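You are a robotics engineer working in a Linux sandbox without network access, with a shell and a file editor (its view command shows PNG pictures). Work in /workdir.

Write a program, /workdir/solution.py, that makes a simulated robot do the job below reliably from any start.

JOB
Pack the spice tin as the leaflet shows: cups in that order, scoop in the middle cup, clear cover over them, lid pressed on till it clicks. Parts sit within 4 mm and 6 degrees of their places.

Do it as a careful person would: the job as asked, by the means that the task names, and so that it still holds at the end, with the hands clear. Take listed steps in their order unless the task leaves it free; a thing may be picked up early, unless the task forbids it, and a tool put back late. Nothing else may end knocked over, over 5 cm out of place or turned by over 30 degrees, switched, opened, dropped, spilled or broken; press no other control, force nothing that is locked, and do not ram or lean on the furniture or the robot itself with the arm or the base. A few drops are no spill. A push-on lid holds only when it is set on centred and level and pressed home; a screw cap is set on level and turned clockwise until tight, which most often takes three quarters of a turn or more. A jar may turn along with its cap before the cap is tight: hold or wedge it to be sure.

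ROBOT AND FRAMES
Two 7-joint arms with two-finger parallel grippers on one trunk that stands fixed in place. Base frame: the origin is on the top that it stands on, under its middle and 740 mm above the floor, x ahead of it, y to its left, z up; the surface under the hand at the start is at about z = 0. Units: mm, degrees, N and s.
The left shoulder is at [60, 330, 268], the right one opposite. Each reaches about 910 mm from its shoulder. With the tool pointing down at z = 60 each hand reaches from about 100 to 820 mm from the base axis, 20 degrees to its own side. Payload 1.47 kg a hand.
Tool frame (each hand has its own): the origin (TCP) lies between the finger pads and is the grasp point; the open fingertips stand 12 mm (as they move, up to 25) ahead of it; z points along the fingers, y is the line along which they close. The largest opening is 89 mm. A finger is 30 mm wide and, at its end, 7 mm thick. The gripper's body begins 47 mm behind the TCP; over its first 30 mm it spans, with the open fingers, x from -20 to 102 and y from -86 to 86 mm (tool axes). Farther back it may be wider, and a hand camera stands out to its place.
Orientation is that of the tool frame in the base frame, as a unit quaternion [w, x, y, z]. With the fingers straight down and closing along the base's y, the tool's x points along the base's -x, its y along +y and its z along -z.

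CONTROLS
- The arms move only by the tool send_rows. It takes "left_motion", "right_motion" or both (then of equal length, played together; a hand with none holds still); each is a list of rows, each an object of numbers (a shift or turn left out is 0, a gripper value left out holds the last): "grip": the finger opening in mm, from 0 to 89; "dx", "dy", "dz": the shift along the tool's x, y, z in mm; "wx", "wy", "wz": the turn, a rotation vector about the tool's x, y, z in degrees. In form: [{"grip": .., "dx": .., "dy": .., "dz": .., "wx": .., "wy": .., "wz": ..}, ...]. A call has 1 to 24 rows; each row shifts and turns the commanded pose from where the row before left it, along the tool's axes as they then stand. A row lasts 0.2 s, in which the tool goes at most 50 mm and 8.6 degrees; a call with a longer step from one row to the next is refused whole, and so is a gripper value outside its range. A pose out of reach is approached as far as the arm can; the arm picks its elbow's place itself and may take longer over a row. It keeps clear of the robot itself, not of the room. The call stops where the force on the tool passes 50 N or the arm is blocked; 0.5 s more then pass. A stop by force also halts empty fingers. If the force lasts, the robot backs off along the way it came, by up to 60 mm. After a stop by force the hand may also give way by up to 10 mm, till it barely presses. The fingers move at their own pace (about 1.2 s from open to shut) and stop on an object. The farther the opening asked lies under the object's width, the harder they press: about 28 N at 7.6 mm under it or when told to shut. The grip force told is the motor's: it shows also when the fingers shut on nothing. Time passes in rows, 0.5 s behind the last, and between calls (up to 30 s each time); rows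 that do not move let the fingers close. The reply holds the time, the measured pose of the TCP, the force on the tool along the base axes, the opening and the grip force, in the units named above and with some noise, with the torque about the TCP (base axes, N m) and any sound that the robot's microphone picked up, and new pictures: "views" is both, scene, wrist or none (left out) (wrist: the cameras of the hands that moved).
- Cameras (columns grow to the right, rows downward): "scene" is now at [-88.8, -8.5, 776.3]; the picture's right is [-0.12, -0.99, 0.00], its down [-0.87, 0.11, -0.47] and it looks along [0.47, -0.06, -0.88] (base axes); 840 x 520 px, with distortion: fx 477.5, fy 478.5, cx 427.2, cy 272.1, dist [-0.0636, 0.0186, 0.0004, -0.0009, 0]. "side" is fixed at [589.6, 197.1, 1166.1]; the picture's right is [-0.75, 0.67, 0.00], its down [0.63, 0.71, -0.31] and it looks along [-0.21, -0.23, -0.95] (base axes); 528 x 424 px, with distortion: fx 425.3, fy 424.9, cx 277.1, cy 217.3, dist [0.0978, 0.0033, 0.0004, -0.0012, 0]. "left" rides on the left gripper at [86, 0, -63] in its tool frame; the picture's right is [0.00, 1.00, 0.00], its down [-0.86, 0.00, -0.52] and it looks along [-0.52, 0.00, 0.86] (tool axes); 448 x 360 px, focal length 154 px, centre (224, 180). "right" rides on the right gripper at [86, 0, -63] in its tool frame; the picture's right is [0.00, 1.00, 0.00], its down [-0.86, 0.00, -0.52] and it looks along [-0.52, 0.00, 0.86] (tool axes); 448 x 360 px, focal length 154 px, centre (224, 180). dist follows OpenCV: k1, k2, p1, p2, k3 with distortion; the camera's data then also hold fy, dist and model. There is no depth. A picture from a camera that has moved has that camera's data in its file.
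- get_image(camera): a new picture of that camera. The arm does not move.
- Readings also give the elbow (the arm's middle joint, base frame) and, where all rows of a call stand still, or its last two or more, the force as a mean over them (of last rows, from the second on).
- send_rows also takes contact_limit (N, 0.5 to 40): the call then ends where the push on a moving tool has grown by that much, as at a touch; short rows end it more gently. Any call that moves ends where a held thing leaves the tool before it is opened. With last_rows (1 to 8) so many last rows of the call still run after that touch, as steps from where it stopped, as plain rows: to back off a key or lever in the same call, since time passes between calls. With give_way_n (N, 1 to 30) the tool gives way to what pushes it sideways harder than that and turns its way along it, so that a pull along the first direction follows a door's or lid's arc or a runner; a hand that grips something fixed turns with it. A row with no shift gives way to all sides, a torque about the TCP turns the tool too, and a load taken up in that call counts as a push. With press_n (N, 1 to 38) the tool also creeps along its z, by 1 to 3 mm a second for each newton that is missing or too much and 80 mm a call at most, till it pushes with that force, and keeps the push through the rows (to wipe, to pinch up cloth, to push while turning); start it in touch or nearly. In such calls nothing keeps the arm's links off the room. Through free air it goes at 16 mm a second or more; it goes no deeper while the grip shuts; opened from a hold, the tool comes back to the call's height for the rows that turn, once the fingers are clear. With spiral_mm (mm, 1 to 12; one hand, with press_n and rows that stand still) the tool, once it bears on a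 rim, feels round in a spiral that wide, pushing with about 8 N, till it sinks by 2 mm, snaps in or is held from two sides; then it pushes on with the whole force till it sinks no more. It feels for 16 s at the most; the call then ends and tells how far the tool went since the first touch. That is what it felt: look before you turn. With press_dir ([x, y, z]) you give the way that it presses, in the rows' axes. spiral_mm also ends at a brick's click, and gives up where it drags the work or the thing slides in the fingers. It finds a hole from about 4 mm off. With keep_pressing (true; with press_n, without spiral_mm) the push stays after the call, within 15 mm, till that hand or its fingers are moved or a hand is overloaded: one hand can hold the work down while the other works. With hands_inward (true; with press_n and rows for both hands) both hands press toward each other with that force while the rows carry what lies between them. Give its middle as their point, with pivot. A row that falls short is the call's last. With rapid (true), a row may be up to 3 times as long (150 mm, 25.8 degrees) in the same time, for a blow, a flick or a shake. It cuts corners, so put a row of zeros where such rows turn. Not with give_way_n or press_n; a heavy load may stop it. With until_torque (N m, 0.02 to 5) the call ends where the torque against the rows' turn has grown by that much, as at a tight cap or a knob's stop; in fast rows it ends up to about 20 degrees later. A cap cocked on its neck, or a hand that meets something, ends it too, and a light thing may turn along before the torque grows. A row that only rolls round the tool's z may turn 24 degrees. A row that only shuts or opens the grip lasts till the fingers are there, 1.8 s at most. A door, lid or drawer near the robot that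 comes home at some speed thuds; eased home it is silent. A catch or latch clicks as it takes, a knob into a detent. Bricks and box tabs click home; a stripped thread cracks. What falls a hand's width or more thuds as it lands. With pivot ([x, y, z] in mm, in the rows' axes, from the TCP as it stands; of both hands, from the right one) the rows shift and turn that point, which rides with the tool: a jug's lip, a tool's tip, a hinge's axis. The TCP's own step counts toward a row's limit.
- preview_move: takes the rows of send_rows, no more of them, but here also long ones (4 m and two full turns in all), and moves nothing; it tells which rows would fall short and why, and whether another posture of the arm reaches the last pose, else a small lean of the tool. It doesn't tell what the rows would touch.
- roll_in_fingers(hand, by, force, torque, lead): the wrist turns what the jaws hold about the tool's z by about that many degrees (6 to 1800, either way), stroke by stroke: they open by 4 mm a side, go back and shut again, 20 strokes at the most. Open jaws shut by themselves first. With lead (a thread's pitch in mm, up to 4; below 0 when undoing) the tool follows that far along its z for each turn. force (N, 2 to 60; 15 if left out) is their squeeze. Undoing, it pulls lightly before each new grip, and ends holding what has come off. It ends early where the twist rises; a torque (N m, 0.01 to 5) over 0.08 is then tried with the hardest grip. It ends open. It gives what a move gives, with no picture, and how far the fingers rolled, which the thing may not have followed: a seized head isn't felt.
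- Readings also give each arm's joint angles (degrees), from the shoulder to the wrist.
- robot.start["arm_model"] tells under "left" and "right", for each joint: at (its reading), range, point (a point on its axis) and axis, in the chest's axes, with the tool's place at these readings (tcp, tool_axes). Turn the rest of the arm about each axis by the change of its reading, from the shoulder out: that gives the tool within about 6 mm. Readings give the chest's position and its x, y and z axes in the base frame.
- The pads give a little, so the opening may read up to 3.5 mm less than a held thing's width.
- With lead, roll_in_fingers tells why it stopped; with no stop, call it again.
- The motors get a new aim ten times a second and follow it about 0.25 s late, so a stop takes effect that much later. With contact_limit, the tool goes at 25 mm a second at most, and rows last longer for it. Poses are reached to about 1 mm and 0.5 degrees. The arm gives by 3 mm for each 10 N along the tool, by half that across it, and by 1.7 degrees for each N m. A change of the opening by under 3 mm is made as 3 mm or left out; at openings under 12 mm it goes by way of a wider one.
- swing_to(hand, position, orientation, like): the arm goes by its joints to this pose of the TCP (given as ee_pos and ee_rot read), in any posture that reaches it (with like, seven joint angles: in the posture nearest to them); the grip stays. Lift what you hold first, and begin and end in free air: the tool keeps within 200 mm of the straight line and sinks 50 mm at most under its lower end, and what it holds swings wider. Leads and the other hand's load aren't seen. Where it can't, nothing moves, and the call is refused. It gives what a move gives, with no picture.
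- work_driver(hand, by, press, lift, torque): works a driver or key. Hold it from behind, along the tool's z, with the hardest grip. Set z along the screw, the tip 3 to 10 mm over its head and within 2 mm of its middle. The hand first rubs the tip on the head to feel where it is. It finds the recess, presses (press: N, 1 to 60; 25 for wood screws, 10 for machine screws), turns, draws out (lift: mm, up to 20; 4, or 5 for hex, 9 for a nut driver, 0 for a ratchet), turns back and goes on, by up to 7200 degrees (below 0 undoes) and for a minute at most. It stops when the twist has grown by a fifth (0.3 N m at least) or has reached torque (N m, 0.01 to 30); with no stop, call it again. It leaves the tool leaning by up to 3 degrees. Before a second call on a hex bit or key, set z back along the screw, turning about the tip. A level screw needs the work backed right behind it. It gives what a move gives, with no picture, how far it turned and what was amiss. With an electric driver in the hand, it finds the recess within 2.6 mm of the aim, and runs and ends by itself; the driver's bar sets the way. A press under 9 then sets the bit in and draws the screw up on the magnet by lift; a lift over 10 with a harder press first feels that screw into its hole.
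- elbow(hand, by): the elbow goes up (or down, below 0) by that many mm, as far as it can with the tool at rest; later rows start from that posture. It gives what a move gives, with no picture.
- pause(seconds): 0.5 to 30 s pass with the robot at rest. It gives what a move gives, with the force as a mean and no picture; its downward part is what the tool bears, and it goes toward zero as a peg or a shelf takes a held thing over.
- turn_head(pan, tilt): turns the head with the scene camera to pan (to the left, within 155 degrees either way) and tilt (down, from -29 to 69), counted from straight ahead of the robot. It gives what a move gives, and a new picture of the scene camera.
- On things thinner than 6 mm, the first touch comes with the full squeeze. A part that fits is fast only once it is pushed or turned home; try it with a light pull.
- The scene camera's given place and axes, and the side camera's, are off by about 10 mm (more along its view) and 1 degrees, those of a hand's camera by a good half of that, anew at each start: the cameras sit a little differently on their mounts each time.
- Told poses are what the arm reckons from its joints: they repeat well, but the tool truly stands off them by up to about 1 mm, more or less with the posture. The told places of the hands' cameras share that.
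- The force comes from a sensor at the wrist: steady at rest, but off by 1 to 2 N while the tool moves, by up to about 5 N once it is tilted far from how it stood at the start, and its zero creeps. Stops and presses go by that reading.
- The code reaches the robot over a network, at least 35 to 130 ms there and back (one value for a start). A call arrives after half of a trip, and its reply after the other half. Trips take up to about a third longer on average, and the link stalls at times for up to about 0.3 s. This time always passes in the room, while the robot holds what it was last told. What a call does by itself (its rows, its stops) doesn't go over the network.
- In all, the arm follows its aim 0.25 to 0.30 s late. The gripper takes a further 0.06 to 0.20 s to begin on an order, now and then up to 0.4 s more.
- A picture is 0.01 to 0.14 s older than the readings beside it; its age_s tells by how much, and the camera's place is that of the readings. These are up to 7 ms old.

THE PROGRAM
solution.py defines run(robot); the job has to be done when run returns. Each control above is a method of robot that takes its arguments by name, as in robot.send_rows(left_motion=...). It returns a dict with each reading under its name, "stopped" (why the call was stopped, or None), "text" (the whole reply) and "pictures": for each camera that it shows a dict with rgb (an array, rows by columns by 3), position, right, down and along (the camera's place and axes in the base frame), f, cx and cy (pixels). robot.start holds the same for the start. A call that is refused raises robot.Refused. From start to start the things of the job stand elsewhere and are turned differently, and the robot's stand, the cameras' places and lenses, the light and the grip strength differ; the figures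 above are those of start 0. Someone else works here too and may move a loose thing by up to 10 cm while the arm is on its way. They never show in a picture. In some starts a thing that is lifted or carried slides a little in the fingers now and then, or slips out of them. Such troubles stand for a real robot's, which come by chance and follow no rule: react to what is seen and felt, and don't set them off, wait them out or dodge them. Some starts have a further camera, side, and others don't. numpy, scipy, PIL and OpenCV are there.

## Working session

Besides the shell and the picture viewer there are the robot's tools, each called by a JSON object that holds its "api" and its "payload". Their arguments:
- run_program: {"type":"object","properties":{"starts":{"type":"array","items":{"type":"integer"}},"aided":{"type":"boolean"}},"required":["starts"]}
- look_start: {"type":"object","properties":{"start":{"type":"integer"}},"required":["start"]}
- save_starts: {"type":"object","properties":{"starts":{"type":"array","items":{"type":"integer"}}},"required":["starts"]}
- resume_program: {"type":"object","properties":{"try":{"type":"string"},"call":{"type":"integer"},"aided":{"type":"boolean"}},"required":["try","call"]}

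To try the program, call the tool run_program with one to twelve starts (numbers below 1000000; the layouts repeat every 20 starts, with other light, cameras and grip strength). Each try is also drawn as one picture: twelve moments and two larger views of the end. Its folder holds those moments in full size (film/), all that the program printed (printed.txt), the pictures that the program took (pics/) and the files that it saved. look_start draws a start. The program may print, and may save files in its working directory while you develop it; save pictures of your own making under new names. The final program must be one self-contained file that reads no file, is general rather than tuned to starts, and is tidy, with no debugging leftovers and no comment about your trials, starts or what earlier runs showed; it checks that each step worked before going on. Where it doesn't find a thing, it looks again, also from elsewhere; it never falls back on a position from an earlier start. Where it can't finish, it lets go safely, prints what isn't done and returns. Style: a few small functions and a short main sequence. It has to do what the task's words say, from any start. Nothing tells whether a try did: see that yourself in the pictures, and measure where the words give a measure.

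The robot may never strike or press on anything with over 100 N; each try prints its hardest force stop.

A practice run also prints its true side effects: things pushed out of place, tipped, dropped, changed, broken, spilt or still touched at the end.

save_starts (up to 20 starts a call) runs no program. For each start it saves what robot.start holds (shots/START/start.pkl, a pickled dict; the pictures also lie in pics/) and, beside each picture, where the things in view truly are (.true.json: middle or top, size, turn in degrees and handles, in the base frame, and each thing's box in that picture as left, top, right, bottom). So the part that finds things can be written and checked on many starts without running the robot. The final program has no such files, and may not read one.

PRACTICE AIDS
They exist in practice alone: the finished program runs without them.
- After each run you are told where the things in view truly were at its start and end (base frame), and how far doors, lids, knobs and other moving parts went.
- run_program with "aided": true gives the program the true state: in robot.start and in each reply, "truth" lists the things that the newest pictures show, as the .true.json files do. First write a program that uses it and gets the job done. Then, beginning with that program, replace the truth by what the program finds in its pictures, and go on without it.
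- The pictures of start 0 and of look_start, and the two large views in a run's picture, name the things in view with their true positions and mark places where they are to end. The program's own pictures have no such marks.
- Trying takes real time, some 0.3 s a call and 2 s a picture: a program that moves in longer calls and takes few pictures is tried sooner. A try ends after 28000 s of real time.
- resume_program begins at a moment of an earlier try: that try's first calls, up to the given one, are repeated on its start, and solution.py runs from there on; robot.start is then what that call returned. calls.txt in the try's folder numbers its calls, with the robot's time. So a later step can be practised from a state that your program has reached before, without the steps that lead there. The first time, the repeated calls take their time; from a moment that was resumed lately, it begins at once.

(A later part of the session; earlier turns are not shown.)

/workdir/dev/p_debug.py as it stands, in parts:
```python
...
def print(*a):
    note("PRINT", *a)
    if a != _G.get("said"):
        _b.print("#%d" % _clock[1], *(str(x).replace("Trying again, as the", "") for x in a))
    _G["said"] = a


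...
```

```bash
cd /workdir && python - <<'E'
import numpy as np
# tin, turmeric, chilli, mustard, urad, cumin, fennel, lentil, scoop, cover, lid, scoop turn
R={167:[(331,80),(330,80),(388,80),(358,131),(303,129),(272,81),(302,32),(360,31),(329,79),(330,82),(331,80),-91],
168:[(209,92),(210,92),(267,92),(236,141),(181,141),(152,90),(181,42),(238,41),(209,91),(209,93),(209,92),-88],
169:[(339,48),(338,47),(395,48),(366,99),(310,96),(283,48),(310,-1),(366,-1),(339,47),(340,48),(339,48),-88],
170:[(321,-60),(320,-59),(378,-59),(349,-11),(292,-9),(263,-61),(290,-110),(349,-110),(320,-60),(321,-60),(321,-60),-90],
171:[(287,54),(287,53),(346,54),(315,105),(258,104),(230,54),(258,5),(316,4),(286,53),(287,55),(287,54),-90],
172:[(337,6),(336,7),(394,7),(367,57),(309,56),(280,6),(307,-43),(366,-45),(336,8),(337,7),(337,6),-89],
173:[(386,59),(386,58),(443,58),(414,109),(358,108),(330,59),(357,9),(416,9),(387,60),(387,60),(386,59),-91],
174:[(350,-221),(352,-221),(408,-221),(378,-172),(322,-172),(294,-221),(321,-269),(379,-271),(351,-222),(351,-220),(350,-221),-90],
175:[(243,148),(243,147),(300,148),(271,200),(215,197),(186,147),(213,98),(272,99),(244,147),(244,148),(243,148),-91],
176:[(340,-2),(341,-3),(397,-1),(369,49),(311,47),(283,-3),(311,-51),(369,-52),(339,-4),(339,-1),(340,-2),-92]}
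h=lambda a:57.5*np.array([np.cos(np.radians(a)),np.sin(np.radians(a))])
off=np.array([(0,0),*[h(a) for a in (0,60,120,180,-120,-60)],(0,0),(0,0),(0,0)])
for k,v in R.items():
    p=np.array(v[:-1],float); print(k,'worst %.1f mm'%np.linalg.norm(p[1:]-p[0]-off,axis=1).max(),'scoop %+d deg'%(v[-1]+90))
E
cat runs/071_*/printed.txt | sort | uniq -c; md5sum solution.py runs/071_start176/solution.py
```

```text
167 worst 2.2 mm scoop -1 deg
168 worst 2.1 mm scoop +2 deg
169 worst 2.1 mm scoop +2 deg
170 worst 2.3 mm scoop +0 deg
171 worst 1.5 mm scoop +0 deg
172 worst 2.2 mm scoop +1 deg
173 worst 1.5 mm scoop -1 deg
174 worst 2.0 mm scoop +0 deg
175 worst 2.3 mm scoop -1 deg
176 worst 2.2 mm scoop -2 deg
      1 Trying again, as the chilli has left the fingers.
      1 Trying again, as the cumin has been moved.
      1 Trying again, as the fingers have missed the scoop.
      1 Trying again, as the left hand did not get through.
      1 Trying again, as the lentil has been moved.
      1 Trying again, as the mustard has left the fingers.
      3 Trying again, as the scoop has left the fingers.
9943faa3445cafd3a00a47919bc07515  solution.py
9943faa3445cafd3a00a47919bc07515  runs/071_start176/solution.py
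```

View /workdir/runs/071_start175/film.png

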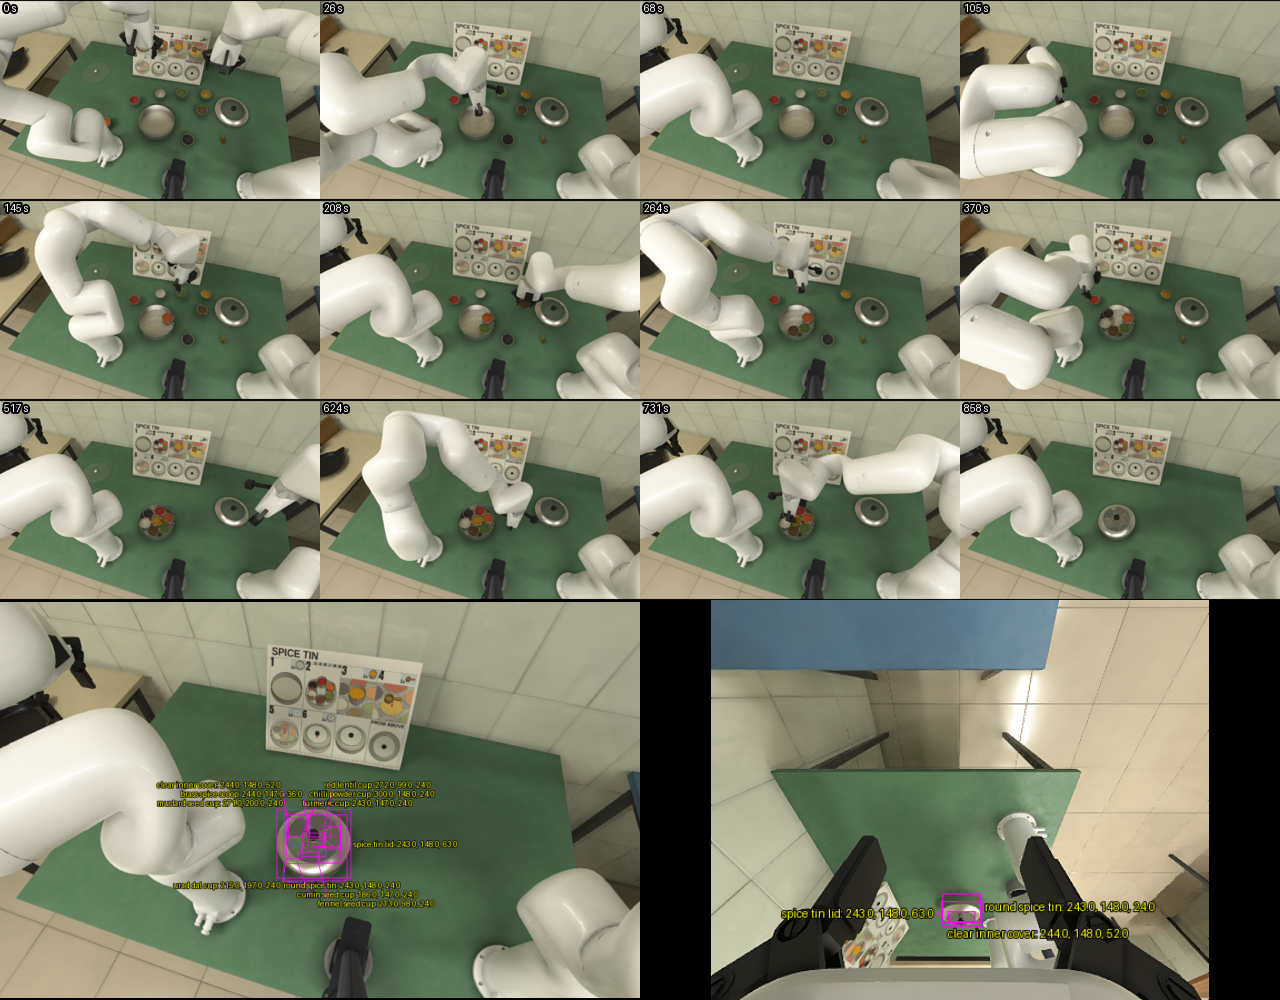

